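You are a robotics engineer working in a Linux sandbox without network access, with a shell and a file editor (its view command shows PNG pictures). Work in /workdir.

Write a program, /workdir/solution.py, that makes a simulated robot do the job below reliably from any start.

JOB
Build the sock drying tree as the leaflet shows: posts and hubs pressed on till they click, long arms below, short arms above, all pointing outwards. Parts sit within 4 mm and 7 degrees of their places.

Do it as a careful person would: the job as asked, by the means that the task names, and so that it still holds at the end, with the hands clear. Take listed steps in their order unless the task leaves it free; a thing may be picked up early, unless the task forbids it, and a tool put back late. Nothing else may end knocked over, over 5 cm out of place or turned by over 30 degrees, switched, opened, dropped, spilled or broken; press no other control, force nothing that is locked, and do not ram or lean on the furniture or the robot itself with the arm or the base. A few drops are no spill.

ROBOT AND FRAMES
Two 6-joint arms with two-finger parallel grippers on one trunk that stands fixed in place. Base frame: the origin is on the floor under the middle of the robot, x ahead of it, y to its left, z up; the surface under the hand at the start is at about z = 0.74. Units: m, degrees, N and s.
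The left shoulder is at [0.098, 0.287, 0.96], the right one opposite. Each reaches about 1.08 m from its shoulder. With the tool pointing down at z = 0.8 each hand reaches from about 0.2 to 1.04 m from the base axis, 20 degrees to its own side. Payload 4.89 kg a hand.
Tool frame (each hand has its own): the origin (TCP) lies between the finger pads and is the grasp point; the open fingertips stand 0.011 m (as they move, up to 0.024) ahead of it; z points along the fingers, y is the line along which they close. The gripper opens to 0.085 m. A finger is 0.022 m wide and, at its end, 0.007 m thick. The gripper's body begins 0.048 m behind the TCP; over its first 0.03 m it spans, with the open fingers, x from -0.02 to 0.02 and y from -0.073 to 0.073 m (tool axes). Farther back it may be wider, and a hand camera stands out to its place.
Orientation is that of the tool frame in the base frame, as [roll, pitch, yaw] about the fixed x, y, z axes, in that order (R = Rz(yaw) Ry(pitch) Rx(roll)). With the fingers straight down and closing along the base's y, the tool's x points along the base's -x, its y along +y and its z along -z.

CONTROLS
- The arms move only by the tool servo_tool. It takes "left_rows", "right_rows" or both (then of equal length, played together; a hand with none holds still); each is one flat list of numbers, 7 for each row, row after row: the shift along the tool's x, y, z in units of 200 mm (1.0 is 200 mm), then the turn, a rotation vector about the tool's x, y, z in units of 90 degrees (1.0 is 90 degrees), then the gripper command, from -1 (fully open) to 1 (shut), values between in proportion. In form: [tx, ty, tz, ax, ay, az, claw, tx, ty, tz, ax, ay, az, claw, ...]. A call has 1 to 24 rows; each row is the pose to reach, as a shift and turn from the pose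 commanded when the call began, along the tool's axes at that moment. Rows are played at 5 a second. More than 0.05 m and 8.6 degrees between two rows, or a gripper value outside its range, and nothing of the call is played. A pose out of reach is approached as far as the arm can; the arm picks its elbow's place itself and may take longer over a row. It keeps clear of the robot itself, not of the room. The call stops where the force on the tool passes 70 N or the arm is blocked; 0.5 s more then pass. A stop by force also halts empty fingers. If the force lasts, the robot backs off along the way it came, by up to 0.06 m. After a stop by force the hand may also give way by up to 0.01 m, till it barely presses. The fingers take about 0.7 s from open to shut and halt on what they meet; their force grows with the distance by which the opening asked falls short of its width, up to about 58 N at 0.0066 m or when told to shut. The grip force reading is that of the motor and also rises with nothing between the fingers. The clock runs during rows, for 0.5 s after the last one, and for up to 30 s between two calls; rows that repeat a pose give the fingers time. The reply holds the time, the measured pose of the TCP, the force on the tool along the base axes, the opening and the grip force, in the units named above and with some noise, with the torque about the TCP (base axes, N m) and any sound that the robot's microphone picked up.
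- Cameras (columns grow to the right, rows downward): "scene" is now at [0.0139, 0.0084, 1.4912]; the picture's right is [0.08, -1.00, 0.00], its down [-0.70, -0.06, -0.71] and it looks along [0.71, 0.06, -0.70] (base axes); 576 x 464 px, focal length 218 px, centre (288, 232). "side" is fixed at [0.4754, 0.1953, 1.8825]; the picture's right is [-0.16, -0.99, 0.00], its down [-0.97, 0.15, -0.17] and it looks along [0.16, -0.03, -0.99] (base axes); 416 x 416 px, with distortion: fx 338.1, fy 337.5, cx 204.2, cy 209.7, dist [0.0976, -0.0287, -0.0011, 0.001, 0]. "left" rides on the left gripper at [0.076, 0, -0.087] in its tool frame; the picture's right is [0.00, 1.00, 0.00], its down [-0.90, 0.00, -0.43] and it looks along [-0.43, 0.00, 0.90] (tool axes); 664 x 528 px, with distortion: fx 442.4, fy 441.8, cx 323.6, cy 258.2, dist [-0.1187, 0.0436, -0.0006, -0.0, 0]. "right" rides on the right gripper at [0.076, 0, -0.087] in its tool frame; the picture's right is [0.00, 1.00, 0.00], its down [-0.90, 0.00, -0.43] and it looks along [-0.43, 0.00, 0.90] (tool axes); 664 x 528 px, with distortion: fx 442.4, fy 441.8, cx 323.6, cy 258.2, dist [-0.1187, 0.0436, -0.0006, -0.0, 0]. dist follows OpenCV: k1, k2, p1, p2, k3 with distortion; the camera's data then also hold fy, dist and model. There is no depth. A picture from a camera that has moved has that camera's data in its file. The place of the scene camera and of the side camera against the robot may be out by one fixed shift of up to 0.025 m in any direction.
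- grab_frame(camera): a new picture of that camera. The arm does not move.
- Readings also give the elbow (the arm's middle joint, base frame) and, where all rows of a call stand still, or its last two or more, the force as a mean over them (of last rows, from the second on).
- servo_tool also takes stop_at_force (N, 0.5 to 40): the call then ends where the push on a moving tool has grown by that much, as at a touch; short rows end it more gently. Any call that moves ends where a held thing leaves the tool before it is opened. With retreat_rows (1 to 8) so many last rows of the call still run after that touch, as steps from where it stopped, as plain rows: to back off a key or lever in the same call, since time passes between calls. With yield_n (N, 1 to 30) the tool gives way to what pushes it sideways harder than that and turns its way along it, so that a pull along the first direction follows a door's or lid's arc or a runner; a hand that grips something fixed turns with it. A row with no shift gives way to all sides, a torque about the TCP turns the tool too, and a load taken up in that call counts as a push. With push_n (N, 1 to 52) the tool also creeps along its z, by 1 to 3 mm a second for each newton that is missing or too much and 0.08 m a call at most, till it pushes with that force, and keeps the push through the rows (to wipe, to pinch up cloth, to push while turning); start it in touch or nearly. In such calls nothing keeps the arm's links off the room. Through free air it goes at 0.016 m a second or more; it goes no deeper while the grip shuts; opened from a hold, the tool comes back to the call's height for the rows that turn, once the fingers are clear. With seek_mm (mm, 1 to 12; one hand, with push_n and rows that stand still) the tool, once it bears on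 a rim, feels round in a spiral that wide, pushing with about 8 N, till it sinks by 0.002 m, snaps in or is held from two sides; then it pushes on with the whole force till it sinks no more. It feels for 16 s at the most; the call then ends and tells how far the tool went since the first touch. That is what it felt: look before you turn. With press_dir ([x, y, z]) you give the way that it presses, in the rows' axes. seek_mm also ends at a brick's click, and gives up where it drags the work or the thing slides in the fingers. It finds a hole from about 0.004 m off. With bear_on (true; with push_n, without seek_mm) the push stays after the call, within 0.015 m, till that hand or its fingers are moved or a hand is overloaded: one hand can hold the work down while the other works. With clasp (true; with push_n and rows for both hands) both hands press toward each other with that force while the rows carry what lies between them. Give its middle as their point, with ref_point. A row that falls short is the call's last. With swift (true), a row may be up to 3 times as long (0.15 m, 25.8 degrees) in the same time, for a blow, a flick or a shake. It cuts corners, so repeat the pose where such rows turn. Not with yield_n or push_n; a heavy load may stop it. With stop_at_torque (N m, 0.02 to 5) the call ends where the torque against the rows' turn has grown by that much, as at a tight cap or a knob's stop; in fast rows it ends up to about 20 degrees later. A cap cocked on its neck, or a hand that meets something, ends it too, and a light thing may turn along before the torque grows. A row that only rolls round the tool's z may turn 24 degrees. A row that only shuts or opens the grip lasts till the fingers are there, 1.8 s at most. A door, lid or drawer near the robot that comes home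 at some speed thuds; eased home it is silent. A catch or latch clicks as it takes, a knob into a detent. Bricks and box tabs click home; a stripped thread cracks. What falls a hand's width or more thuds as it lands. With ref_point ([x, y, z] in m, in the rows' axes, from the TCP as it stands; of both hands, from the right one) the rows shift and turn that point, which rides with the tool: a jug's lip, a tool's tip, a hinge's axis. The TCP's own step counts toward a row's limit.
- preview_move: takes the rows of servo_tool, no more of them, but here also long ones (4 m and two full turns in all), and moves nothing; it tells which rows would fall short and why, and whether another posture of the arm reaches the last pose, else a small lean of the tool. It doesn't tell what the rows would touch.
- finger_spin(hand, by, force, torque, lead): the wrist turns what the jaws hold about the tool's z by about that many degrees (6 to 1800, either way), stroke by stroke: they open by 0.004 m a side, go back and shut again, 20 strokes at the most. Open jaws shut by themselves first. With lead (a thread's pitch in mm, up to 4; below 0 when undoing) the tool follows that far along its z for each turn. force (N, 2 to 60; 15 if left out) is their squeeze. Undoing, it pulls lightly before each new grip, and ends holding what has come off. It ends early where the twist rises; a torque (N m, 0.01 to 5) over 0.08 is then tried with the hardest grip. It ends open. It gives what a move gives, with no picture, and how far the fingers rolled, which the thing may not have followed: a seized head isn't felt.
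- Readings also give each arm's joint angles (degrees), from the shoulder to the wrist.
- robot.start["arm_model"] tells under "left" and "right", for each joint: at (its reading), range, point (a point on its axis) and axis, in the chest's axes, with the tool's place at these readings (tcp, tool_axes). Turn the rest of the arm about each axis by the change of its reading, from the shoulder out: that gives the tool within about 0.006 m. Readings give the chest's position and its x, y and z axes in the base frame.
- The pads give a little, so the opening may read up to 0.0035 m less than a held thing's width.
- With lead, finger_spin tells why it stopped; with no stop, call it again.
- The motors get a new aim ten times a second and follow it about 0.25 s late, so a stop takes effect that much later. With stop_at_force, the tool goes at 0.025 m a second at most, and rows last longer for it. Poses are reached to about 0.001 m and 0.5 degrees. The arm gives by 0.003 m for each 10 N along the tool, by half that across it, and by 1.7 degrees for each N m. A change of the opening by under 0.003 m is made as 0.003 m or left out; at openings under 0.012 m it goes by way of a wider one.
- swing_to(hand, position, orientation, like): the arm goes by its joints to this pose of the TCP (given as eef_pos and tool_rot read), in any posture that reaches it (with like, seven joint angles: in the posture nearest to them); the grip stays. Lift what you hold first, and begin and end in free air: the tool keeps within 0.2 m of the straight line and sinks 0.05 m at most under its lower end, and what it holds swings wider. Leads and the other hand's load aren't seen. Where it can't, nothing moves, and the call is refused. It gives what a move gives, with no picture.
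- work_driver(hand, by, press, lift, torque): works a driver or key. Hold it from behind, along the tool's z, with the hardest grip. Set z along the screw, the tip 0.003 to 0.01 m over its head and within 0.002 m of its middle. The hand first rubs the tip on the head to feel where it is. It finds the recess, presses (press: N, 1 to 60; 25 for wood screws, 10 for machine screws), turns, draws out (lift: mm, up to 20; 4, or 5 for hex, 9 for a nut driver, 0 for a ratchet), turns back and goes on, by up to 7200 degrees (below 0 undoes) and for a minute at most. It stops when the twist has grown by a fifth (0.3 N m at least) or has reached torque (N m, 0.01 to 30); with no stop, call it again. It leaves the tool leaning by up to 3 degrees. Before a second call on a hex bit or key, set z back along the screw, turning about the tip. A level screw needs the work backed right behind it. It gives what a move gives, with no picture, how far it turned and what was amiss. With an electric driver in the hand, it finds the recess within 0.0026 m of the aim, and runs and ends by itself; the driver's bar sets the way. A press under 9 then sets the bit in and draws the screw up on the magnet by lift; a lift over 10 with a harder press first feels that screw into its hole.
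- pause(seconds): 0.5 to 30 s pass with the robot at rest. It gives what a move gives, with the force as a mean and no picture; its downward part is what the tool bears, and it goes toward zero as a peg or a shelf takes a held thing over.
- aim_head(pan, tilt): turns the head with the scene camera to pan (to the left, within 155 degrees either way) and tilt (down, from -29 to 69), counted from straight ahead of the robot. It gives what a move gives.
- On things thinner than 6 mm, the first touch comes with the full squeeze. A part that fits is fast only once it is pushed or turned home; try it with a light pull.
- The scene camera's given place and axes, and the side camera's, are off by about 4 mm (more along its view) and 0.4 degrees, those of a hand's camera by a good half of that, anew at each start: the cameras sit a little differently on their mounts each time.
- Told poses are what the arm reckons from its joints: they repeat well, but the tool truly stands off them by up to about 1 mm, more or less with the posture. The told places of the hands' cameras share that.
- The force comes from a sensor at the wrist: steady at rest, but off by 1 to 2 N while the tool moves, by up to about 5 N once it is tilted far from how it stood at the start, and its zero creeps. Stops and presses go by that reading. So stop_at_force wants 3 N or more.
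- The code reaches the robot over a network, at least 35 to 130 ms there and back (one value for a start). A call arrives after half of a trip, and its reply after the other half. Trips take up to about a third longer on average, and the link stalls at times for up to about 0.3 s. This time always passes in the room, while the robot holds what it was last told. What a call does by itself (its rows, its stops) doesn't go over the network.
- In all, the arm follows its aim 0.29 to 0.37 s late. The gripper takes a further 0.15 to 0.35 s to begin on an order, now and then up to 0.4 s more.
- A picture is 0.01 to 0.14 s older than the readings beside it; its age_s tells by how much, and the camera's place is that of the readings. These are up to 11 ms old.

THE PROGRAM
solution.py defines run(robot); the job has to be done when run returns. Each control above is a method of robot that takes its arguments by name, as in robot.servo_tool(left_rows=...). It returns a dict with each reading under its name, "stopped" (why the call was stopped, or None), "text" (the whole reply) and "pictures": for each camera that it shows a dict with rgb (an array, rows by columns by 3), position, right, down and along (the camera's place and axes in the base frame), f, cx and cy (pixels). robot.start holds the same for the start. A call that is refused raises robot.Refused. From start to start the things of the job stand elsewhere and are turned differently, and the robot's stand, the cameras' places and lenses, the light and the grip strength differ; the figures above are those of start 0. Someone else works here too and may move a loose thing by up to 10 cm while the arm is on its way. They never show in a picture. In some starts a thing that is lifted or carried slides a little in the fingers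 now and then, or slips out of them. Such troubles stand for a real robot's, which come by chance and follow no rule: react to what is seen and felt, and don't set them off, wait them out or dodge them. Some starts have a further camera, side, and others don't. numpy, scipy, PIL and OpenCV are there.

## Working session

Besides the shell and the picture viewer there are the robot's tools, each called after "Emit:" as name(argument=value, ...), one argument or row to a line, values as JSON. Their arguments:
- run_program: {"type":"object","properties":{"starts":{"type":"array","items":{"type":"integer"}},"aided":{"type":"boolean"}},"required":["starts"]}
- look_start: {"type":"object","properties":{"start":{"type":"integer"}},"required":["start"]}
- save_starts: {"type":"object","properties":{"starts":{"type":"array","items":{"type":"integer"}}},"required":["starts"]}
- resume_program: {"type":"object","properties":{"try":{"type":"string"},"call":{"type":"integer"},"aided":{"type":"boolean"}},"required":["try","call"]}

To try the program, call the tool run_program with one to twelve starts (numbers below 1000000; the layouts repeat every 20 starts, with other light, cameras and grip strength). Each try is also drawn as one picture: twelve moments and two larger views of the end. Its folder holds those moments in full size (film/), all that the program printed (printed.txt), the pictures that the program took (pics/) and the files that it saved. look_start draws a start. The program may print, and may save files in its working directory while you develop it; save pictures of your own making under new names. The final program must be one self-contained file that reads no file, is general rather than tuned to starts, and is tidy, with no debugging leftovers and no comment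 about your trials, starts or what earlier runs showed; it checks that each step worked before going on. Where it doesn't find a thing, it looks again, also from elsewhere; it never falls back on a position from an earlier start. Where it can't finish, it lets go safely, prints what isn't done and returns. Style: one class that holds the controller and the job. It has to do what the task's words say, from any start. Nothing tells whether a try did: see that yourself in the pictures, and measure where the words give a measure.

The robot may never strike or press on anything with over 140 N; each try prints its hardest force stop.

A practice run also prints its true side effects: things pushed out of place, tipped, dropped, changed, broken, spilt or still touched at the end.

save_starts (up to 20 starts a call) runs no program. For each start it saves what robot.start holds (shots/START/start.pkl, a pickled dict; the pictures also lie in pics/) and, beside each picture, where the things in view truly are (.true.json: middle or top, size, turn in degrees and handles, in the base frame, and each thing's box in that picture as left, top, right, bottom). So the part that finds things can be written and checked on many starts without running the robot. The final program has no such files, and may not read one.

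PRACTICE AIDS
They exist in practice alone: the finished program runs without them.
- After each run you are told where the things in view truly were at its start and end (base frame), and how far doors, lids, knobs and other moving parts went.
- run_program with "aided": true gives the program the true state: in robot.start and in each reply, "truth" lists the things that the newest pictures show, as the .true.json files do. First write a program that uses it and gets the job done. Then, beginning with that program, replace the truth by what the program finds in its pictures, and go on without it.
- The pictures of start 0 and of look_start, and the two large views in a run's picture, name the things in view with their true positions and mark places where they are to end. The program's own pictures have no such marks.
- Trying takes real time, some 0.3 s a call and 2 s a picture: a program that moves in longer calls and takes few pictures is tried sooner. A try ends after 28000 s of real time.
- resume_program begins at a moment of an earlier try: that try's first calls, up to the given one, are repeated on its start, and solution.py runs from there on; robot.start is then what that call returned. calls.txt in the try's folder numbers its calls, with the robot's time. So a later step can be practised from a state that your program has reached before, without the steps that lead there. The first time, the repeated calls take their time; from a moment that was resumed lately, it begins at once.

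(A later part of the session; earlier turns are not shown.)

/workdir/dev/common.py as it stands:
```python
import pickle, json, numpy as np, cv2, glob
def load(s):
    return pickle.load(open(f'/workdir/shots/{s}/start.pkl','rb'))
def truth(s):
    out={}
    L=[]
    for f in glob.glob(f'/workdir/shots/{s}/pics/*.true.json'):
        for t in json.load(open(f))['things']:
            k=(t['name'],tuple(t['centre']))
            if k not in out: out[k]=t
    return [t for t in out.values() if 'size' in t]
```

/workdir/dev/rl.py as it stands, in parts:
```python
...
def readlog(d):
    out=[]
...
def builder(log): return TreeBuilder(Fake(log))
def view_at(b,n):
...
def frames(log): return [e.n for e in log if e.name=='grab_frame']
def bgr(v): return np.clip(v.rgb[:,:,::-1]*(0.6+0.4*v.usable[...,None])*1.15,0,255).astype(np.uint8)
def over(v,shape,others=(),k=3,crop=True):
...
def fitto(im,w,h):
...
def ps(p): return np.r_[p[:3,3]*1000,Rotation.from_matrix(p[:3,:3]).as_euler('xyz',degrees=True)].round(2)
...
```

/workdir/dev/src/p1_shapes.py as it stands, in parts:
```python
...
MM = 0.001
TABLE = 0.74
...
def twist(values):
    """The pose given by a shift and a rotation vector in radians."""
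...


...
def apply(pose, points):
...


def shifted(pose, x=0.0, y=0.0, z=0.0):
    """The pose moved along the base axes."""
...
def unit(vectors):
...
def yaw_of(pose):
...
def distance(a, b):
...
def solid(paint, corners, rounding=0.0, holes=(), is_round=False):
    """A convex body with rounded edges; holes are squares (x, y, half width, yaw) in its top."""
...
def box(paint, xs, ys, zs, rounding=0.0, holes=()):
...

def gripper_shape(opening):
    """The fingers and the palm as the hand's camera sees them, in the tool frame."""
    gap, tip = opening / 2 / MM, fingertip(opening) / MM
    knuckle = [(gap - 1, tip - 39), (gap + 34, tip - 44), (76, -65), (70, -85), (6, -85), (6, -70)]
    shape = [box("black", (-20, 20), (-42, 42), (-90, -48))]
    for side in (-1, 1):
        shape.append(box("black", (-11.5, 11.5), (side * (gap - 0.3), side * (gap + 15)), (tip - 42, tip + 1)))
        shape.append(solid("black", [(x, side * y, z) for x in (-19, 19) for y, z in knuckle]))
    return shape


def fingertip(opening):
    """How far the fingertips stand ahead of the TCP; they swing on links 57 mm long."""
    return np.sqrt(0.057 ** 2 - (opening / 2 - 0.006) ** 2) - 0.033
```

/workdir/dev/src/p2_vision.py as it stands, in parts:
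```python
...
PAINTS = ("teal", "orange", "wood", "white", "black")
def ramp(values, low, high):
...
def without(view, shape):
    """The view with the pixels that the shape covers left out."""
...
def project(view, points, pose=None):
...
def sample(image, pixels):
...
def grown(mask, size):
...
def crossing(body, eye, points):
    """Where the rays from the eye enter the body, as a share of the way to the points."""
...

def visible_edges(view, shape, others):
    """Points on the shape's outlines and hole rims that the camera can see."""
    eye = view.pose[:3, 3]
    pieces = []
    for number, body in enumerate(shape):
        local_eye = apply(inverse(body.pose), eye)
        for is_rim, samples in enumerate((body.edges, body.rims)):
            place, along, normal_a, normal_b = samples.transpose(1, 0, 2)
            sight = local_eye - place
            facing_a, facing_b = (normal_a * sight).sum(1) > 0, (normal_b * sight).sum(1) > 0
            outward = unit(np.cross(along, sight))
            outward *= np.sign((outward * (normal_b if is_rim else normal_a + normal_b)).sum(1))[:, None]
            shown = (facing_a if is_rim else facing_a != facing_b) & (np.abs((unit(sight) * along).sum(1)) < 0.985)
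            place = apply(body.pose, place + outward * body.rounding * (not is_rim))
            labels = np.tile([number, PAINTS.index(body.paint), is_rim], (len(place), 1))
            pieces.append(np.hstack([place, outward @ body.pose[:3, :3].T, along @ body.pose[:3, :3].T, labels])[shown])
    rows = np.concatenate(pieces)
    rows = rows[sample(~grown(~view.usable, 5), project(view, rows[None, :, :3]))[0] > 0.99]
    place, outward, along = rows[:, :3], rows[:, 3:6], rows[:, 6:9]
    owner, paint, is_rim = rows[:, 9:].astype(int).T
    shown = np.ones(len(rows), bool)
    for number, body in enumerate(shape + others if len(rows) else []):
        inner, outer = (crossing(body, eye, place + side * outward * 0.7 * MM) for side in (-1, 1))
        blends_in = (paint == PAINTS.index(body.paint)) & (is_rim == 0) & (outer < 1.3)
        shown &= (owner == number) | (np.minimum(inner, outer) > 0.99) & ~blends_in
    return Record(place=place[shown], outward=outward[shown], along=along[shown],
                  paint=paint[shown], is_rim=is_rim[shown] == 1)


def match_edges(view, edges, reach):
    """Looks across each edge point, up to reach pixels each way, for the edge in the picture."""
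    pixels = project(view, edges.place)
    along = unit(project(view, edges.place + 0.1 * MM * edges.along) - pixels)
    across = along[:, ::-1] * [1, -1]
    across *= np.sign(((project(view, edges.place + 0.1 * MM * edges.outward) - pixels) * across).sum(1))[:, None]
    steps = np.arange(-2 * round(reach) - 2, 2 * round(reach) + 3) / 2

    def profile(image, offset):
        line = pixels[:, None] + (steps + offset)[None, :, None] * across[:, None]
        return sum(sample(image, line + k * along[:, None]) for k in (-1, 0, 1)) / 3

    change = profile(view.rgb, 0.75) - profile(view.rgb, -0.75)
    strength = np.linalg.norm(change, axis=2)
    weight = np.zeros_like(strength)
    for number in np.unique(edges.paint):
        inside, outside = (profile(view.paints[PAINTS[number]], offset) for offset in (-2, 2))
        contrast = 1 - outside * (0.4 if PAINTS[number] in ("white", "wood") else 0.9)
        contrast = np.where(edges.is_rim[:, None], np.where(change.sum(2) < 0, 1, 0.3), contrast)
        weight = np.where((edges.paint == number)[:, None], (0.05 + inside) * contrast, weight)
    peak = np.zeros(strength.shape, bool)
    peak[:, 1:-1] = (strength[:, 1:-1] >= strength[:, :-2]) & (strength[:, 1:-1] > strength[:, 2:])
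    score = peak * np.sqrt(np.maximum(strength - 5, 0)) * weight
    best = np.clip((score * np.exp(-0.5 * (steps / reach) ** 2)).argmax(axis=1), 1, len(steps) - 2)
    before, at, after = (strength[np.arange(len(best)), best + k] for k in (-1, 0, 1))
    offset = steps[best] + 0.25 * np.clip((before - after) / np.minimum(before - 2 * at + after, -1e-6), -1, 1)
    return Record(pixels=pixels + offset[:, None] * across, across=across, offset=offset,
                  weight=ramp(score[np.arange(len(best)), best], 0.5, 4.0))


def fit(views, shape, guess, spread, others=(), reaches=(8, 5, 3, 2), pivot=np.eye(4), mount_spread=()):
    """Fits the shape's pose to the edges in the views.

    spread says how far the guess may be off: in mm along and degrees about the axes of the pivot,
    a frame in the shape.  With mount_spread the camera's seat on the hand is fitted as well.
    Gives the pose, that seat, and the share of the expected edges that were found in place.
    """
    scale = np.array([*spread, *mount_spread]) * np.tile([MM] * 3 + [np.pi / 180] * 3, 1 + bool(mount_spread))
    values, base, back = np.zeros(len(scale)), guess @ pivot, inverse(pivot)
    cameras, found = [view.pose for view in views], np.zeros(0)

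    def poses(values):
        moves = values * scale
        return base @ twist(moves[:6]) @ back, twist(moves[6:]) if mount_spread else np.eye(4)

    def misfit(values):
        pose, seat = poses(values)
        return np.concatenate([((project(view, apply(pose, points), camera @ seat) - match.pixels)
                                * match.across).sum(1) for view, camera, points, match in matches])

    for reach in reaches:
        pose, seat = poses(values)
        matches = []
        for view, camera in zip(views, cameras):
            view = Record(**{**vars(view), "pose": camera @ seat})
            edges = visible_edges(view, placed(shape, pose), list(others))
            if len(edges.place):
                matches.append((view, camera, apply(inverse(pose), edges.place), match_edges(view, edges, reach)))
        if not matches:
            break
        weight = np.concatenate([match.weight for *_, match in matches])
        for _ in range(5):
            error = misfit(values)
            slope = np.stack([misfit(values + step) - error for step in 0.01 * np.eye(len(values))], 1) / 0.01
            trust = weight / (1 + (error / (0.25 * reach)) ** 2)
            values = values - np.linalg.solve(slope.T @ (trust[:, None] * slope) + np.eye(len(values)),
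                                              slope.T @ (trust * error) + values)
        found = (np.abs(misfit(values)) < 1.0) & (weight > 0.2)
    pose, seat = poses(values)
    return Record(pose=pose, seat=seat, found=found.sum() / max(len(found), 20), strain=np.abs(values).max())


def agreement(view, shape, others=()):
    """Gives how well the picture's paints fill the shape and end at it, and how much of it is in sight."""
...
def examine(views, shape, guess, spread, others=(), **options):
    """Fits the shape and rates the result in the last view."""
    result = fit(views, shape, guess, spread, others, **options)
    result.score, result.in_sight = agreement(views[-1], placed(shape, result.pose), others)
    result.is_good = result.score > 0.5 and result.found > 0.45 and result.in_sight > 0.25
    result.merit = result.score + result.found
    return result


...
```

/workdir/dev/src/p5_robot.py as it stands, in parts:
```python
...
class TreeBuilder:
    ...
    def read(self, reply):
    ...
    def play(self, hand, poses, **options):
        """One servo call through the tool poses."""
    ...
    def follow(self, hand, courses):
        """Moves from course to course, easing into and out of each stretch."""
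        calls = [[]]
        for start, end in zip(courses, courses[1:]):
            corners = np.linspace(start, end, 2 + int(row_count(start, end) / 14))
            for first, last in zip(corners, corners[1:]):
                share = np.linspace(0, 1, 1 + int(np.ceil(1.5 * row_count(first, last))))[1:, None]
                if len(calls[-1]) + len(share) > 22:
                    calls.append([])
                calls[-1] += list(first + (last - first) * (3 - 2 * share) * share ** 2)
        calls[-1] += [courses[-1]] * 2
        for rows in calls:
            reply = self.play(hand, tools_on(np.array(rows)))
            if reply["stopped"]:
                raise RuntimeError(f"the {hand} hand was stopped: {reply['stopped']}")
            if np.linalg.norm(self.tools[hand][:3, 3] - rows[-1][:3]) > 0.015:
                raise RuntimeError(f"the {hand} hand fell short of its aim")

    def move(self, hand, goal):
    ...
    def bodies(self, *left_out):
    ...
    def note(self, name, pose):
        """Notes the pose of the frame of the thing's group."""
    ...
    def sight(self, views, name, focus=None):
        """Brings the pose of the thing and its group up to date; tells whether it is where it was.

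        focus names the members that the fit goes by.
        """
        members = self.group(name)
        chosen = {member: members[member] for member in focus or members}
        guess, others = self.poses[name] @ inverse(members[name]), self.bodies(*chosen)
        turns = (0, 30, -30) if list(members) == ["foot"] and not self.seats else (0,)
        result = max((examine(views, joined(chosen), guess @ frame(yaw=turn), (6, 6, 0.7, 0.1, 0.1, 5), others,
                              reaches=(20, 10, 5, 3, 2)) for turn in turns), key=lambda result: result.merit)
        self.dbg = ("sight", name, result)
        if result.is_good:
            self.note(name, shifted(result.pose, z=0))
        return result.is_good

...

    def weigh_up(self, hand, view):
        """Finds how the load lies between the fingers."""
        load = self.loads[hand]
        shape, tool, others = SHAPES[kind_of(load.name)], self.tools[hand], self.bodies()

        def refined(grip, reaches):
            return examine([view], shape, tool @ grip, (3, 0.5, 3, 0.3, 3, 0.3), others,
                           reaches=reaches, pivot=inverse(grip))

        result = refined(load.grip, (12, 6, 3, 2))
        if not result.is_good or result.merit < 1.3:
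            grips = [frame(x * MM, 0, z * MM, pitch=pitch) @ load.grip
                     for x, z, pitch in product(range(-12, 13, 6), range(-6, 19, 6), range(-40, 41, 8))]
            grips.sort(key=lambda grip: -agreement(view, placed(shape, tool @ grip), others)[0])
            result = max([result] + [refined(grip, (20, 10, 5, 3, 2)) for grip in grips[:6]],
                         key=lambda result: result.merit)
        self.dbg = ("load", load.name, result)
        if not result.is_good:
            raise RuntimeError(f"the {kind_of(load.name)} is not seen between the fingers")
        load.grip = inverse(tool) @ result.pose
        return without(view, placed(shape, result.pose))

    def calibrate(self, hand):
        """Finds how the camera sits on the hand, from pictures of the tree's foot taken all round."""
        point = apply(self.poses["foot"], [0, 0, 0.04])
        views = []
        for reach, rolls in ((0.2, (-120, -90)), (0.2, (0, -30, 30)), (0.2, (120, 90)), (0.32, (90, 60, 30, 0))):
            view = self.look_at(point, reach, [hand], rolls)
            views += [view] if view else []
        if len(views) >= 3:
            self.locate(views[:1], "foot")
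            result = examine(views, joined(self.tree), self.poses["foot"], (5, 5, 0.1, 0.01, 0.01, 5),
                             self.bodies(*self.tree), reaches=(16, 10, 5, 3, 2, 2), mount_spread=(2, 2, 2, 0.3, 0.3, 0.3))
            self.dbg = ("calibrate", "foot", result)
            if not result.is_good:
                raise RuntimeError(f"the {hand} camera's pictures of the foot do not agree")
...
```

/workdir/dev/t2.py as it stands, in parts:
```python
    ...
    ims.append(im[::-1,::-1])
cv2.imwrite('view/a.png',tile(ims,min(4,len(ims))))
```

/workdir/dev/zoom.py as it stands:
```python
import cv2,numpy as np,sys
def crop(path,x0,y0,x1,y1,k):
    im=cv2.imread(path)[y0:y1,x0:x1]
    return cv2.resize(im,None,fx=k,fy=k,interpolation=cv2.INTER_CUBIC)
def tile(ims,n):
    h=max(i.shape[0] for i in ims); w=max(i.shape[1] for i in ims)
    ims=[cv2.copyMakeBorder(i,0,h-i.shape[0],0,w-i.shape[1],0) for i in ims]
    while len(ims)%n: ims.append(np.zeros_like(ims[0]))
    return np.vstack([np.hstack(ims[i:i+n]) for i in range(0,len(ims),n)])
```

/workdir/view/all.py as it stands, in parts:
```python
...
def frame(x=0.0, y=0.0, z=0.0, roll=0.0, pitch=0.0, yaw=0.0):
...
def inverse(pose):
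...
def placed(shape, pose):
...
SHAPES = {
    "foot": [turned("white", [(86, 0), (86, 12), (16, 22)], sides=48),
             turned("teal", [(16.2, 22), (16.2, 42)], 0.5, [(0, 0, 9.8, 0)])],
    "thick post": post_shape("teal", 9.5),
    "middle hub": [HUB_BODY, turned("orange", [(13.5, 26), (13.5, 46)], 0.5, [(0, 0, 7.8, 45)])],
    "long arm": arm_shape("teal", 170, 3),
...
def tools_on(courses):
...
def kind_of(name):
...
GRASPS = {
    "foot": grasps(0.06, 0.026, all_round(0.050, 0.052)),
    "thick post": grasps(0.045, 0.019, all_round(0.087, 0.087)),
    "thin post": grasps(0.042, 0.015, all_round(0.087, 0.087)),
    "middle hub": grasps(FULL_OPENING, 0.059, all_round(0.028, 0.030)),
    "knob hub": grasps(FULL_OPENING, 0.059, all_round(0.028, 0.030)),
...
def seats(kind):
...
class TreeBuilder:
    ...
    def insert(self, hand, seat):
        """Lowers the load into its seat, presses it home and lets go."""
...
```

```bash
cd /workdir; grep -v '^ *$' runs/009_start2/printed.txt | sed -n '22,34p' | cut -c1-170; echo; grep -v '^ *$' runs/009_start1/printed.txt | grep -v "stopped=stopped" | sed -n '1p;30,82p' | cut -c1-150
python - <<'E'
exec(open('/workdir/dev/rl.py').read())
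L=readlog('009_start2')
for e in L[-5:]: print(e.n,{k:(v if 'rows' not in k else np.array(v).reshape(-1,7)[-1]) for k,v in e.kw.items()},e.r['left_eef_pos'],e.r['left_ft_force'],e.r['left_width'],e.r['stopped'])
print(L[-1].r['text'][:300])
E
```

```text
  [67] press 20 thick post -0.6
[69 t=151.8] pick left middle hub 0
  [71] sight middle hub [560.9, -78.0, 739.7, 0.0, 0.0, 1.8] sc 0.81 f 0.88 v 1.00 
  [73] sight middle hub [560.9, -77.8, 739.8, 0.0, -0.0, 1.7] sc 0.83 f 0.86 v 1.00 
  [80] load middle hub [0.2, 0.2, -0.4, -0.0, -0.0, -0.3] sc 0.74 f 0.82 v 0.92 
  [80] sight foot [714.0, -75.7, 739.6, 0.0, 0.1, 30.6] sc 0.96 f 0.94 v 0.81 
  [82] load middle hub [-0.0, 0.0, 0.0, -0.0, -0.0, -0.1] sc 0.72 f 0.79 v 0.93 
  [82] sight foot [713.9, -75.5, 739.7, 0.1, 0.1, 30.3] sc 0.95 f 0.90 v 0.81 
  [84 t=175.5] stopped=stopped in row 13 (left hand): the force on the tool changed by as much as was asked; the commanded pose now l heard=None
  [84] touch middle hub 1.9
  [85] push middle hub 1.7
  [86] press 20 middle hub 1.5
  [87 t=181.8] stopped= heard=snap

  [21] sight foot [607.4, 140.3, 739.4, 0.1, -0.1, 87.3] sc 0.90 f 0.94 v 1.00 
  [96] sight foot [589.0, 174.0, 739.3, 0.0, 0.0, 59.4] sc 0.96 f 0.94 v 0.80 
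  [98] load middle hub [-0.0, -0.0, 0.1, 0.0, -0.0, 0.0] sc 0.89 f 0.83 v 0.93 
  [98] sight foot [589.1, 174.0, 739.4, -0.0, 0.0, 59.7] sc 0.96 f 0.92 v 0.80 
  [100] touch middle hub 1.3
  [101] push middle hub 1.2
  [102] press 20 middle hub 1.0
  [103 t=236.0] stopped= heard=snap
  [103] press 35 middle hub 0.2
[105 t=239.5] pick left long arm 1 0
  [107] sight long arm 1 [517.2, 481.9, 738.9, 0.1, 0.0, 7.7] sc 0.93 f 0.93 v 1.00 
  [109] sight long arm 1 [517.5, 482.1, 738.0, 0.1, 0.0, 7.7] sc 0.93 f 0.94 v 0.88 
  [116] load long arm 1 [-1.4, 0.2, 0.7, -0.0, 0.8, 0.0] sc 0.92 f 0.60 v 0.49 
  [116] sight foot [589.3, 173.9, 739.8, -0.0, -0.0, 59.8] sc 0.87 f 0.91 v 0.99 
  [118] load long arm 1 [-0.1, -0.0, 0.4, -0.0, 0.7, -0.0] sc 0.91 f 0.64 v 0.53 
  [118] sight foot [589.4, 174.0, 739.7, -0.0, -0.0, 59.8] sc 0.88 f 0.90 v 0.99 
  [120] touch long arm 1 8.3
  [121] push long arm 1 -0.4
[123 t=268.0] pick left long arm 3 0
  [125] sight long arm 3 [739.7, 360.8, 738.5, -0.0, 0.0, 90.0] sc 0.91 f 0.92 v 1.00 
  [127] sight long arm 3 [739.7, 361.2, 737.8, -0.0, 0.0, 90.0] sc 0.91 f 0.85 v 0.88 
  [135] load long arm 3 [0.4, 0.2, 0.6, -0.0, -0.1, 0.0] sc 0.80 f 0.69 v 0.47 
  [135] sight foot [589.5, 174.5, 739.8, -0.0, -0.0, 59.8] sc 0.85 f 0.83 v 0.95 
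  [137] load long arm 3 [-0.2, 0.0, -0.1, 0.0, -0.2, 0.0] sc 0.81 f 0.74 v 0.46 
  [137] sight foot [589.6, 174.3, 739.8, -0.1, 0.0, 59.8] sc 0.85 f 0.88 v 0.95 
  [139] touch long arm 3 11.6
  [140] push long arm 3 0.9
[142 t=300.2] pick left long arm 2 0
  [144] sight long arm 2 [481.2, 335.5, 738.7, 0.1, 0.1, -0.5] sc 0.93 f 0.93 v 1.00 
  [146] sight long arm 2 [481.6, 335.4, 738.1, 0.1, 0.1, -0.5] sc 0.93 f 0.93 v 0.87 
  [154] load long arm 2 [3.6, 0.2, -7.0, -0.0, -16.9, 0.0] sc 0.67 f 0.70 v 0.35 
  [154] sight foot [589.5, 173.8, 739.6, -0.0, 0.0, 59.8] sc 0.75 f 0.84 v 0.94 
  [156] load long arm 2 [0.0, -0.0, -0.1, -0.0, 0.1, 0.0] sc 0.82 f 0.75 v 0.35 
  [156] sight foot [589.4, 173.7, 739.6, 0.0, 0.1, 59.9] sc 0.75 f 0.59 v 0.94 
  [158] touch long arm 2 18.4
  [159] push long arm 2 18.2
  [160] seek long arm 2 13.5
Traceback (most recent call last):
  File "solution.py", line 1325, in run
    try: b.build()
         ~~~~~~~^^
  File "solution.py", line 1282, in build
    self.add_part(kind)
    ~~~~~~~~~~~~~^^^^^^
  File "solution.py", line 1275, in add_part
    self.insert(step.hand, step.seat)
    ~~~~~~~~~~~^^^^^^^^^^^^^^^^^^^^^^
  File "solution.py", line 1234, in insert
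    raise RuntimeError(f"the {kind_of(name)} did not enter its seat")
RuntimeError: the long arm did not enter its seat
real 300 sim 347.7 built 4 RuntimeError('the long arm did not enter its seat')
85 {'left_rows': array([ 0., -0.,  0., -0., -0.,  0.,  1.]), 'push_n': 8, 'press_dir': [-0.006981260297961553, 0.0017452858334771916, 0.9999741076557991]} [0.7141, -0.0756, 0.873] [-0.8, -0.1, 7.2] 0.0588 None
86 {'left_rows': array([ 0., -0.,  0., -0.,  0.,  0.,  1.]), 'push_n': 20, 'press_dir': [-0.003490651415223732, 0.0017453177327606494, 0.9999923845803571]} [0.7141, -0.0756, 0.8728] [-3.3, 1.8, 19.8] 0.0588 None
87 {'left_rows': array([ 0.,  0.,  0., -0.,  0.,  0.,  1.]), 'push_n': 35, 'press_dir': [-0.001745328365898309, 0.0017453257076118804, 0.9999969538288951]} [0.7137, -0.0757, 0.8717] [-6.2, 3.5, 34.3] 0.0588 None
88 {'left_rows': array([ 0.,  0.,  0.,  0., -0., -0., -1.])} [0.7139, -0.0757, 0.8718] [-0.4, 0.0, 0.7] 0.0853 None
89 {'left_rows': array([ 0.0003,  0.0003, -0.2   , -0.    , -0.    ,  0.    , -1.    ])} [0.714, -0.0758, 0.8935] [0.7, 0.5, -0.3] 0.0853 None
time: 185.9
left_eef_pos: [0.714, -0.0758, 0.8935]
left_tool_rot: [179.9, -0.1, -150.2]
left_ft_force: [0.7, 0.5, -0.3]
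left_mean force: [0.56, 0.31, 0.15]
left_torque: [-0.07, 0.08, -0.01]
left_width: 0.0853
left_grip_force: 0.1
left_joint angles: [27.8, 50.8, 0.0, 52.9, 103.6, 90.0, 57.6]
left_elb
```

```bash
cd /workdir; python - <<'E'
exec(open('/workdir/dev/rl.py').read())
L=readlog('009_start2')
print(L[-1].r['text'][300:].replace('\n',' | ')[:900]); print(np.array(L[-1].kw['left_rows']).reshape(-1,7)[:,2])
L=readlog('009_start1'); b=builder(L)
for e in L[147:]:
    if 'left_eef_pos' in e.r: print(e.n,e.r['time'],e.r['left_eef_pos'],e.r['left_tool_rot'],e.r['left_ft_force'],e.r['left_torque'],e.r['left_width'],e.r['left_grip_force'])
print(L[-1].r['text'][:100], L[-1].r.keys())
V=[view_at(b,n) for n in (137,154,156)]
cv2.imwrite('view/a.png',tile([fitto(bgr(v),520,520) for v in V],3))
E
ls runs/009_start1/film
```

```text
ow: [0.348, 0.2601, 1.2291] | right_eef_pos: [0.4183, -0.4991, 1.1199] | right_tool_rot: [180.0, 0.0, 179.7] | right_ft_force: [0.4, 0.4, 0.0] | right_mean force: [0.49, 0.65, -0.04] | right_torque: [-0.06, 0.03, 0.04] | right_width: 0.0853 | right_grip_force: 0.0 | right_joint angles: [-33.9, -20.7, 0.0, 110.1, 89.4, 90.0, -33.5] | right_elbow: [-0.0611, -0.3301, 1.3568] | left joints allow a turn about the tool's z of: [230.0, -110.0] | chest position: [-0.0, -0.0001, 0.9598] | chest axes: [[1.0, 0.0, 0.0], [0.0, 1.0, 0.0], [0.0, 0.0, 1.0]] | head pan, tilt: [0.1, 51.4]
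[-0.1 -0.2 -0.2 -0.2]
147 307.2 [0.514, 0.3356, 0.8083] [180.0, -0.1, 179.2] [-1.2, -1.3, 0.2] [0.17, -0.2, 0.0] 0.034 0.0
148 309.4 [0.5137, 0.3346, 0.7728] [179.5, -0.1, 179.7] [0.2, 0.0, 0.8] [-0.01, 0.0, 0.01] 0.034 0.0
149 310.7 [0.514, 0.3349, 0.7738] [-179.9, 0.0, 179.3] [-0.5, 0.3, 0.6] [-0.03, -0.07, 0.02] 0.034 0.1
150 312.4 [0.514, 0.335, 0.7737] [-179.9, -0.1, 179.3] [-0.5, 0.3, 0.5] [-0.02, -0.08, 0.01] 0.0116 55.0
151 314.0 [0.5136, 0.3349, 0.8336] [-179.9, -0.1, 179.3] [-0.3, -0.7, -0.5] [0.07, -0.04, -0.02] 0.0116 54.6
152 317.7 [0.5281, 0.2688, 0.8765] [-179.9, 0.0, -105.3] [0.0, 0.7, -0.3] [-0.12, -0.01, -0.01] 0.0116 54.6
153 321.8 [0.5432, 0.2011, 0.9213] [179.9, -0.2, -30.4] [-0.3, -0.1, 0.1] [0.01, -0.07, 0.0] 0.0116 54.8
155 325.5 [0.5426, 0.2012, 0.9022] [179.8, -17.0, -30.0] [-3.6, -1.3, 1.3] [0.44, -0.17, 0.15] 0.0116 54.2
157 327.1 [0.5426, 0.2015, 0.8988] [-179.8, -16.7, -30.1] [-1.4, -2.3, 0.2] [0.36, -0.19, 0.11] 0.0116 55.3
158 328.8 [0.5426, 0.2012, 0.8932] [-179.8, -16.7, -30.1] [-1.7, -2.0, 0.7] [0.32, -0.29, 0.14] 0.0116 54.4
159 330.9 [0.5426, 0.2013, 0.893] [-180.0, -17.1, -30.0] [-3.5, -1.4, 6.8] [0.26, -0.44, 0.11] 0.0116 54.8
160 347.7 [0.5405, 0.202, 0.8883] [179.5, -16.6, -30.3] [-6.5, -3.7, 10.5] [0.3, -0.49, -0.07] 0.0116 55.0
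time: 347.7
left_eef_pos: [0.5405, 0.202, 0.8883]
left_tool_rot: [179.5, -16.6, -30.3]
left_ft_force dict_keys(['stopped', 'text', 'time', 'left_eef_pos', 'left_tool_rot', 'left_ft_force', 'left_mean force', 'left_torque', 'left_width', 'left_grip_force', 'left_joint angles', 'left_elbow', 'right_eef_pos', 'right_tool_rot', 'right_ft_force', 'right_mean force', 'right_torque', 'right_width', 'right_grip_force', 'right_joint angles', 'right_elbow', "left joints allow a turn about the tool's z of", 'the left tool went since the first touch', 'chest position', 'chest axes', 'head pan, tilt', 'pictures'])
00_0s.png
01_22s.png
02_56s.png
03_104s.png
04_123s.png
05_147s.png
06_163s.png
07_192s.png
08_227s.png
09_267s.png
10_297s.png
11_348s.png
```

View /workdir/view/a.png

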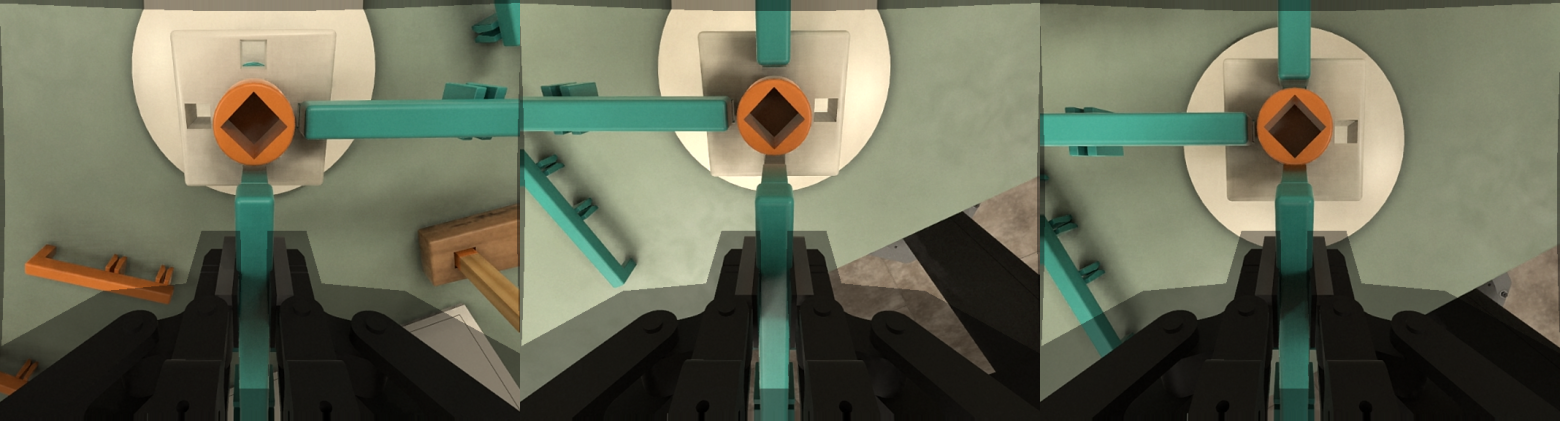

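```bash
cd /workdir; python - <<'E'
exec(open('/workdir/dev/rl.py').read())
L=readlog('009_start1'); b=builder(L); b.seats['left']=np.eye(4)
import re
for l in open('runs/009_start1/printed.txt'):
    if 'calibrate' in l: print(l); q=json.loads('['+l.split('[')[-1]); 
b.seats['left']=frame(*np.array(q[:3])/1000,*q[3:])
ims=[]
for n in (116,118,135,137,154):
    v=view_at(b,n); g=inverse(GRASPS['long arm'].tools[0]); T=b.tools['left']
    r=examine([v],SHAPES['long arm'],T@g,(3,.5,3,.3,3,.3),reaches=(12,6,3,2),pivot=inverse(g)); print(n,ps(inverse(T)@r.pose@inverse(g)),r.score,r.found)
    ims.append(over(v,placed(SHAPES['long arm'],r.pose),k=3,crop=False)[170*3:560*3,300*3:400*3])
cv2.imwrite('view/a.png',tile(ims,5))
E
```

```text
  [64] calibrate foot [589.8, 174.5, 739.4, 0.0, -0.0, 59.7] sc 0.89 f 0.94 v 1.00 [0.2, -0.6, -0.1, -0.0, -0.1, 0.1]

116 [-1.27  0.23  0.75 -0.02  0.77  0.05] 0.9211264252662659 0.6
118 [-1.16  0.22  0.7  -0.02  0.67  0.05] 0.9048544764518738 0.6
135 [ 0.61  0.21  0.56 -0.03 -0.31  0.06] 0.8029385209083557 0.7142857142857143
137 [ 0.34  0.21  0.44 -0.02 -0.32  0.05] 0.8035903573036194 0.7142857142857143
154 [-0.69  0.19  0.98  0.    0.2   0.03] 0.6763495802879333 0.6190476190476191
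```

View /workdir/view/a.png

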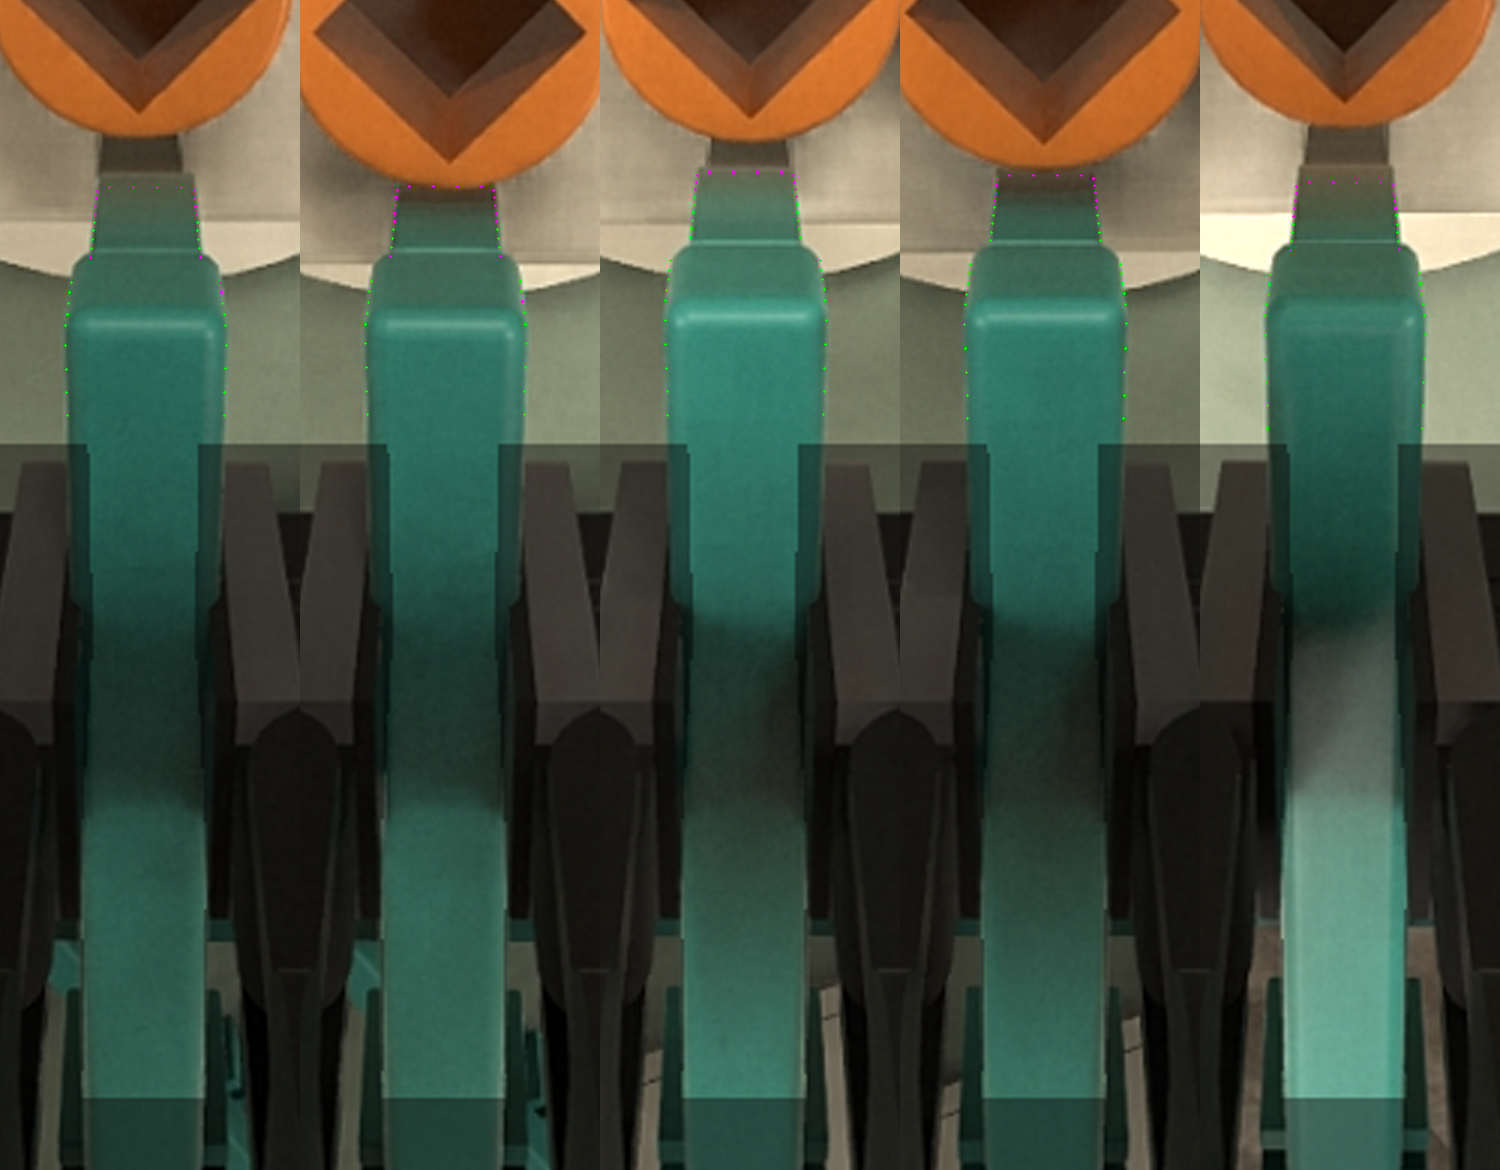

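```bash
cd /workdir; python - <<'E'
p='/workdir/dev/src/p1_shapes.py'; s=open(p).read()
a=s.index('def gripper_shape'); b=s.index('def fingertip')
s=s[:a]+'''def gripper_shape(opening):
    """The fingers and the palm as the hand's camera sees them, in the tool frame."""
    gap, tip = opening / 2 / MM, fingertip(opening) / MM
    links = [(7, [(gap + 5, tip - 5), (gap + 15, tip - 5), (gap + 34, tip - 46), (gap + 5, tip - 46)]),
             (15, [(gap + 20, tip - 46), (gap + 34, tip - 42), (76, -65), (70, -85), (45, -85)]),
             (19, [(gap + 1, tip - 44), (gap + 12, tip - 40), (gap + 24, tip - 46), (30, -85), (6, -85)])]
    shape = [box("black", (-14, 14), (-42, 42), (-90, -48))]
    for side in (-1, 1):
        shape.append(box("black", (-11.5, 11.5), (side * gap, side * (gap + 8)), (tip - 39, tip)))
        shape += [solid("black", [(x, side * y, z) for x in (-half, half) for y, z in outline]) for half, outline in links]
    return shape


'''+s[b:]
open(p,'w').write(s)
E
cat > dev/t4.py <<'E'
exec(open('/workdir/dev/rl.py').read())
L=readlog('009_start1'); b=builder(L)
ims=[]
for n in (frames(L)[0],98,107,118):
    v=view_at(b,n); im=np.clip((np.maximum(v.rgb[:,:,::-1],0)/255)**0.5*255,0,255).astype(np.uint8)
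    c,_=cv2.findContours(v.usable.astype(np.uint8),cv2.RETR_LIST,cv2.CHAIN_APPROX_NONE); cv2.drawContours(im,c,-1,(0,0,255),1)
    ims.append(im[290:570])
cv2.imwrite('view/a.png',tile(ims,2))
E
python dev/t4.py
```

```text
(no output)
```

View /workdir/view/a.png

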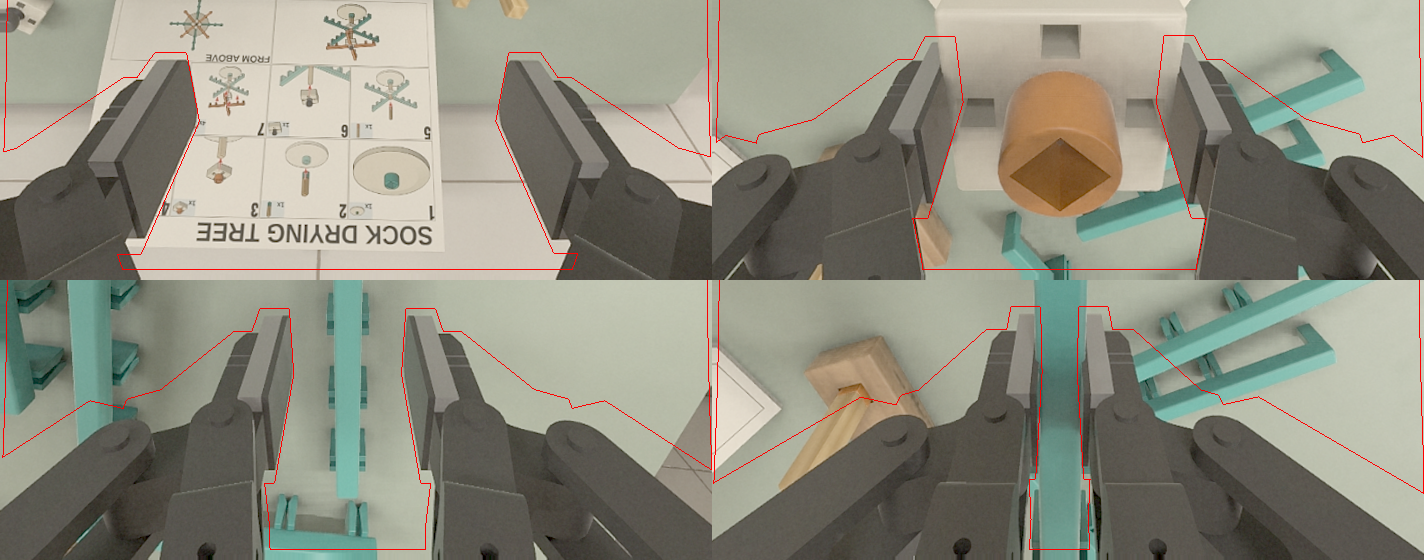

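```bash
cd /workdir; python - <<'E'
exec(open('/workdir/dev/rl.py').read())
for d in ('009_start2','009_start1'):
  L=readlog(d)
  print(set(k for e in L for k in e.r if not k.startswith(('left_','right_'))))
  for i,e in enumerate(L):
    if e.name=='servo_tool' and 'push_n' in e.kw and i+2<len(L) and 'push_n' not in L[i+1].kw:
        print([(q.n,q.r['time'],q.r['left_eef_pos'][2],q.r['right_eef_pos'][2],q.r['left_ft_force'][2],q.r['right_ft_force'][2]) for q in L[i:i+3]])
print(L[104].r['text'][:200])
E
tail -3 runs/009_start2/calls.txt | cut -c1-300
```

```text
{'pictures', 'time', "right joints allow a turn about the tool's z of", 'head pan, tilt', 'taken', 'heard', 'chest position', 'text', 'arm_model', 'stopped', "left joints allow a turn about the tool's z of", 'stopped in row 10 (left hand)', 'stopped in row 13 (left hand)', 'chest axes'}
[(67, 148.3, 0.8516, 1.1201, 19.7, -0.2), (68, 150.2, 0.8516, 1.1198, 0.7, 0.0), (69, 151.8, 0.881, 1.1198, 0.0, 0.1)]
[(87, 181.8, 0.8717, 1.1203, 34.3, 0.3), (88, 184.4, 0.8718, 1.1199, 0.7, 0.3), (89, 185.9, 0.8935, 1.1199, -0.3, 0.0)]
{'head pan, tilt', 'heard', 'text', 'arm_model', 'pictures', "right joints allow a turn about the tool's z of", 'taken', 'stopped in row 5 (left hand)', 'chest position', 'stopped in row 10 (left hand)', 'chest axes', 'the left tool went since the first touch', 'stopped', "left joints allow a turn about the tool's z of", 'time', 'stopped in row 11 (left hand)', 'stopped in row 14 (left hand)', 'stopped in row 9 (left hand)', 'stopped in row 12 (left hand)'}
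[(83, 201.7, 0.8471, 1.1196, 17.9, 0.0), (84, 203.7, 0.8471, 1.1194, -0.3, 0.2), (85, 205.2, 0.8785, 1.1194, -0.1, 0.7)]
[(103, 236.0, 0.8717, 1.1199, 35.7, 0.0), (104, 238.1, 0.8717, 1.1194, -0.2, -0.1), (105, 239.5, 0.8973, 1.1194, 0.3, -0.2)]
[(121, 264.9, 0.8834, 1.1195, 3.1, 0.2), (122, 266.5, 0.8813, 1.1194, 1.4, 0.3), (123, 268.0, 0.9218, 1.1194, 0.4, -0.1)]
[(140, 297.3, 0.8842, 1.1194, 1.4, 0.1), (141, 298.8, 0.8836, 1.1194, 0.2, 0.2), (142, 300.2, 0.9237, 1.1194, 0.6, 0.2)]
time: 238.1
left_eef_pos: [0.5896, 0.1731, 0.8717]
left_tool_rot: [180.0, 0.5, -119.9]
left_ft_force: [-0.2, -1.1, -0.2]
left_mean force: [-0.39, -1.08, 0.19]
left_torque: [0.16, -0.04, -0.03]
left_wi
87 181.8 s servo_tool
88 184.4 s servo_tool
89 185.9 s servo_tool
```

```bash
cd /workdir; python - <<'E'
p='/workdir/dev/src/p1_shapes.py'; s=open(p).read()
s=s.replace("(7, [(gap + 5, tip - 5), (gap + 15, tip - 5), (gap + 34, tip - 46), (gap + 5, tip - 46)])","(7, [(gap + 5, tip - 7), (gap + 13, tip - 7), (gap + 24, tip - 46), (gap + 5, tip - 46)])")
s=s.replace("(gap + 20, tip - 46), (gap + 34, tip - 42), (76, -65)","(gap + 20, tip - 48), (gap + 33, tip - 45), (74, -68)").replace("(tip - 39, tip)))","(tip - 39, tip - 1)))")
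open(p,'w').write(s)

p='/workdir/dev/src/p2_vision.py'; s=open(p).read()
a=s.index('def visible_edges'); b=s.index('def match_edges')
s=s[:a]+'''def visible_edges(view, shape, others):
    """Points on the shape's outlines and hole rims that the camera can see.

    glance says how flatly the face beside each point is seen; such faces mirror their surroundings.
    """
    eye = view.pose[:3, 3]
    pieces = []
    for number, body in enumerate(shape):
        local_eye = apply(inverse(body.pose), eye)
        for is_rim, samples in enumerate((body.edges, body.rims)):
            place, along, normal_a, normal_b = samples.transpose(1, 0, 2)
            sight = unit(local_eye - place)
            facing_a, facing_b = (normal_a * sight).sum(1), (normal_b * sight).sum(1)
            outward = unit(np.cross(along, sight))
            outward *= np.sign((outward * (normal_b if is_rim else normal_a + normal_b)).sum(1))[:, None]
            shown = (facing_a > 0 if is_rim else facing_a * facing_b < 0) & (np.abs((sight * along).sum(1)) < 0.985)
            place = apply(body.pose, place + outward * body.rounding * (not is_rim))
            labels = np.tile([number, PAINTS.index(body.paint), is_rim], (len(place), 1))
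            pieces.append(np.column_stack([place, outward @ body.pose[:3, :3].T, along @ body.pose[:3, :3].T,
                                           1 - np.maximum(facing_a, facing_b), labels])[shown])
    rows = np.concatenate(pieces)
    rows = rows[sample(~grown(~view.usable, 5), project(view, rows[None, :, :3]))[0] > 0.99]
    place, outward, along, glance = rows[:, :3], rows[:, 3:6], rows[:, 6:9], rows[:, 9]
    owner, paint, is_rim = rows[:, 10:].astype(int).T
    shown = np.ones(len(rows), bool)
    for number, body in enumerate(shape + others if len(rows) else []):
        if ray_gap(eye, place, apply(body.pose, body.middle)).min() < np.linalg.norm(body.half) + MM:
            inner, outer = (crossing(body, eye, place + side * outward * 0.7 * MM) for side in (-1, 1))
            blends_in = (paint == PAINTS.index(body.paint)) & (is_rim == 0) & (outer < 1.3)
            shown &= (owner == number) | (np.minimum(inner, outer) > 0.99) & ~blends_in
    return Record(place=place[shown], outward=outward[shown], along=along[shown], glance=glance[shown],
                  paint=paint[shown], is_rim=is_rim[shown] == 1)


'''+s[b:]
s=s.replace('''def visible_edges''','''def ray_gap(eye, points, place):
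    """How far the rays from the eye through the points pass from the place."""
    return np.linalg.norm(np.cross(unit(points - eye), place - eye), axis=1)


def visible_edges''')
s=s.replace('''        weight = np.where((edges.paint == number)[:, None], (0.05 + inside) * contrast, weight)''','''        inside = np.maximum(inside, 0.05 + 0.45 * ramp(edges.glance, 0.4, 0.6)[:, None])
        weight = np.where((edges.paint == number)[:, None], inside * contrast, weight)''')
a=s.index('    scale = np.array([*spread, *mount_spread])'); b=s.index('    for reach in reaches:')
s=s[:a]+'''    scale = np.array([*spread, *mount_spread]) * np.tile([MM] * 3 + [np.pi / 180] * 3, 1 + bool(mount_spread))
    values, base, back = np.zeros(len(scale) + 1), guess @ pivot, inverse(pivot)
    cameras, found = [view.pose for view in views], np.zeros(0)

    def poses(values):
        moves = values[:-1] * scale
        return base @ twist(moves[:6]) @ back, twist(moves[6:]) if mount_spread else np.eye(4)

    def misfit(values):
        pose, seat = poses(values)
        halo = 0.3 * values[-1]
        return np.concatenate([((project(view, apply(pose, points), camera @ seat) - match.pixels)
                                * match.across).sum(1) + halo for view, camera, points, match in matches])

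'''+s[b:]
s=s.replace('''            trust = weight / (1 + (error / (0.25 * reach)) ** 2)
''','''            trust = 0.5 * weight / (1 + (error / (0.25 * reach)) ** 2)
''').replace("strain=np.abs(values).max())","halo=0.3 * values[-1])")
open(p,'w').write(s)

p='/workdir/dev/src/p5_robot.py'; s=open(p).read()
s=s.replace('''            reply = self.play(hand, tools_on(np.array(rows)))
            if reply["stopped"]:
                raise RuntimeError(f"the {hand} hand was stopped: {reply['stopped']}")
            if np.linalg.norm(self.tools[hand][:3, 3] - rows[-1][:3]) > 0.015:
                raise RuntimeError(f"the {hand} hand fell short of its aim")
''','''            tools = tools_on(np.array(rows))
            for _ in range(3):
                reply = self.play(hand, tools)
                if reply["stopped"]:
                    raise RuntimeError(f"the {hand} hand {reply['stopped']}")
                error = distance(self.tools[hand], tools[-1])
                tools = tools[-1:].repeat(2, axis=0)
                if not 0.003 < error < 0.04:
                    break
            if error > 0.003:
                raise RuntimeError(f"the {hand} hand fell short of its aim")
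''')
s=s.replace("(6, 6, 0.7, 0.1, 0.1, 5), others,","spread, others,").replace('''        turns = (0, 30, -30)''','''        spread = (6, 6, 0.2, 0.05, 0.05, 5)
        guess = frame(*guess[:2, 3], TABLE, yaw=yaw_of(guess))
        turns = (0, 30, -30)''').replace("self.note(name, shifted(result.pose, z=0))","self.note(name, result.pose)")
a=s.index('    def weigh_up'); b=s.index('    def calibrate')
s=s[:a]+'''    def weigh_up(self, hand, view):
        """Finds how the load lies between the fingers; gives the view without it."""
        load = self.loads[hand]
        shape, tool = SHAPES[kind_of(load.name)], self.tools[hand]
        others = self.bodies() + placed(gripper_shape(self.widths[hand] + 0.001), tool)
        whole = Record(**{**vars(view), "usable": view.framed})

        def refined(grip, reaches):
            return examine([whole], shape, tool @ grip, (2, 0.5, 1, 0.3, 1.5, 0.3), others,
                           reaches=reaches, pivot=inverse(grip))

        result = refined(load.grip, (12, 6, 3, 2))
        if not result.is_good:
            grips = [frame(x * MM, 0, z * MM, pitch=pitch) @ load.grip
                     for x, z, pitch in product(range(-12, 13, 6), range(-6, 19, 6), range(-40, 41, 8))]
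            grips.sort(key=lambda grip: -agreement(whole, placed(shape, tool @ grip), others)[0])
            result = max((refined(grip, (20, 10, 5, 3, 2)) for grip in grips[:8]), key=lambda result: result.merit)
        self.dbg = ("load", load.name, result)
        if not result.is_good:
            raise RuntimeError(f"the {kind_of(load.name)} is not seen between the fingers")
        load.grip = inverse(tool) @ result.pose
        return without(view, placed(shape, result.pose))

'''+s[b:]
open(p,'w').write(s)
E
cat > dev/t5.py <<'E'
exec(open('/workdir/dev/rl.py').read())
L=readlog('009_start1'); b=builder(L)
b.seats['left']=frame(.0002,-.0006,-.0001,0,-.1,.1)
ims=[]
for n in (116,118,135,137,154,156):
    v=view_at(b,n); g=inverse(GRASPS['long arm'].tools[0]); T=b.tools['left']
    b.loads['left']=Record(name='long arm 1',grip=g); b.weigh_up('left',v); r=b.dbg[2]
    print(n,ps(inverse(T)@r.pose@inverse(g)),round(r.score,2),round(r.found,2),round(r.halo,2))
    v.usable=v.framed
    ims.append(over(v,placed(SHAPES['long arm'],r.pose),placed(gripper_shape(b.widths['left']+.001),T),k=2,crop=False)[190*2:560*2,295*2:405*2])
cv2.imwrite('view/a.png',tile(ims,6))
for n,g in ((107,frame(.5172,.4819,.74,yaw=7.7)),(109,frame(.5172,.4819,.74,yaw=7.7)),(125,frame(.7397,.3608,.74,yaw=90)),(127,frame(.7397,.3608,.74,yaw=90)),(144,frame(.4812,.3355,.74,yaw=-.5)),(146,frame(.4812,.3355,.74,yaw=-.5))):
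    v=view_at(b,n); b.poses={'long arm 1':g}; b.sight([v],'long arm 1'); r=b.dbg[2]; print(n,ps(r.pose),round(r.score,2),round(r.found,2),round(r.halo,2))
cv2.imwrite('view/b.png',over(v,placed(SHAPES['long arm'],r.pose),k=3))
E
python dev/t5.py; python -c "
import cv2,sys; sys.path.insert(0,'dev'); from zoom import tile
a=cv2.imread('view/a.png'); b=cv2.imread('view/b.png'); b=cv2.resize(b,None,fx=.8,fy=.8); cv2.imwrite('view/a.png',cv2.hconcat([cv2.copyMakeBorder(i,0,max(a.shape[0],b.shape[0])-i.shape[0],0,0,0) for i in (a,b)]))"
```

```text
116 [ 0.16  0.12  0.27 -0.08 -0.07  0.25] 0.81 0.72 -0.09
118 [-0.27  0.12 -0.02 -0.07 -0.73  0.24] 0.8 0.73 -0.03
135 [ 0.96  0.09  0.3  -0.04  0.03  0.24] 0.78 0.92 -0.1
137 [ 0.36  0.09  0.23 -0.04  0.03  0.23] 0.79 0.89 -0.06
154 [ 0.03  0.13  0.3  -0.01 -0.18  0.17] 0.69 0.89 -0.09
156 [-0.41  0.11  0.24 -0.03  0.04  0.2 ] 0.8 0.88 -0.05
107 [515.85 481.77 739.95   0.01   0.01   7.68] 0.91 0.95 -0.3
109 [515.56 481.89 739.94   0.01   0.01   7.66] 0.9 0.97 -0.45
125 [739.57 359.01 739.95  -0.     0.01  89.97] 0.9 0.95 -0.26
127 [739.6  359.16 739.94   0.     0.01  89.96] 0.88 0.9 -0.37
144 [479.72 335.57 739.94   0.     0.01  -0.52] 0.91 0.98 -0.35
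146 [479.77 335.45 739.95   0.     0.    -0.49] 0.91 0.96 -0.38
```

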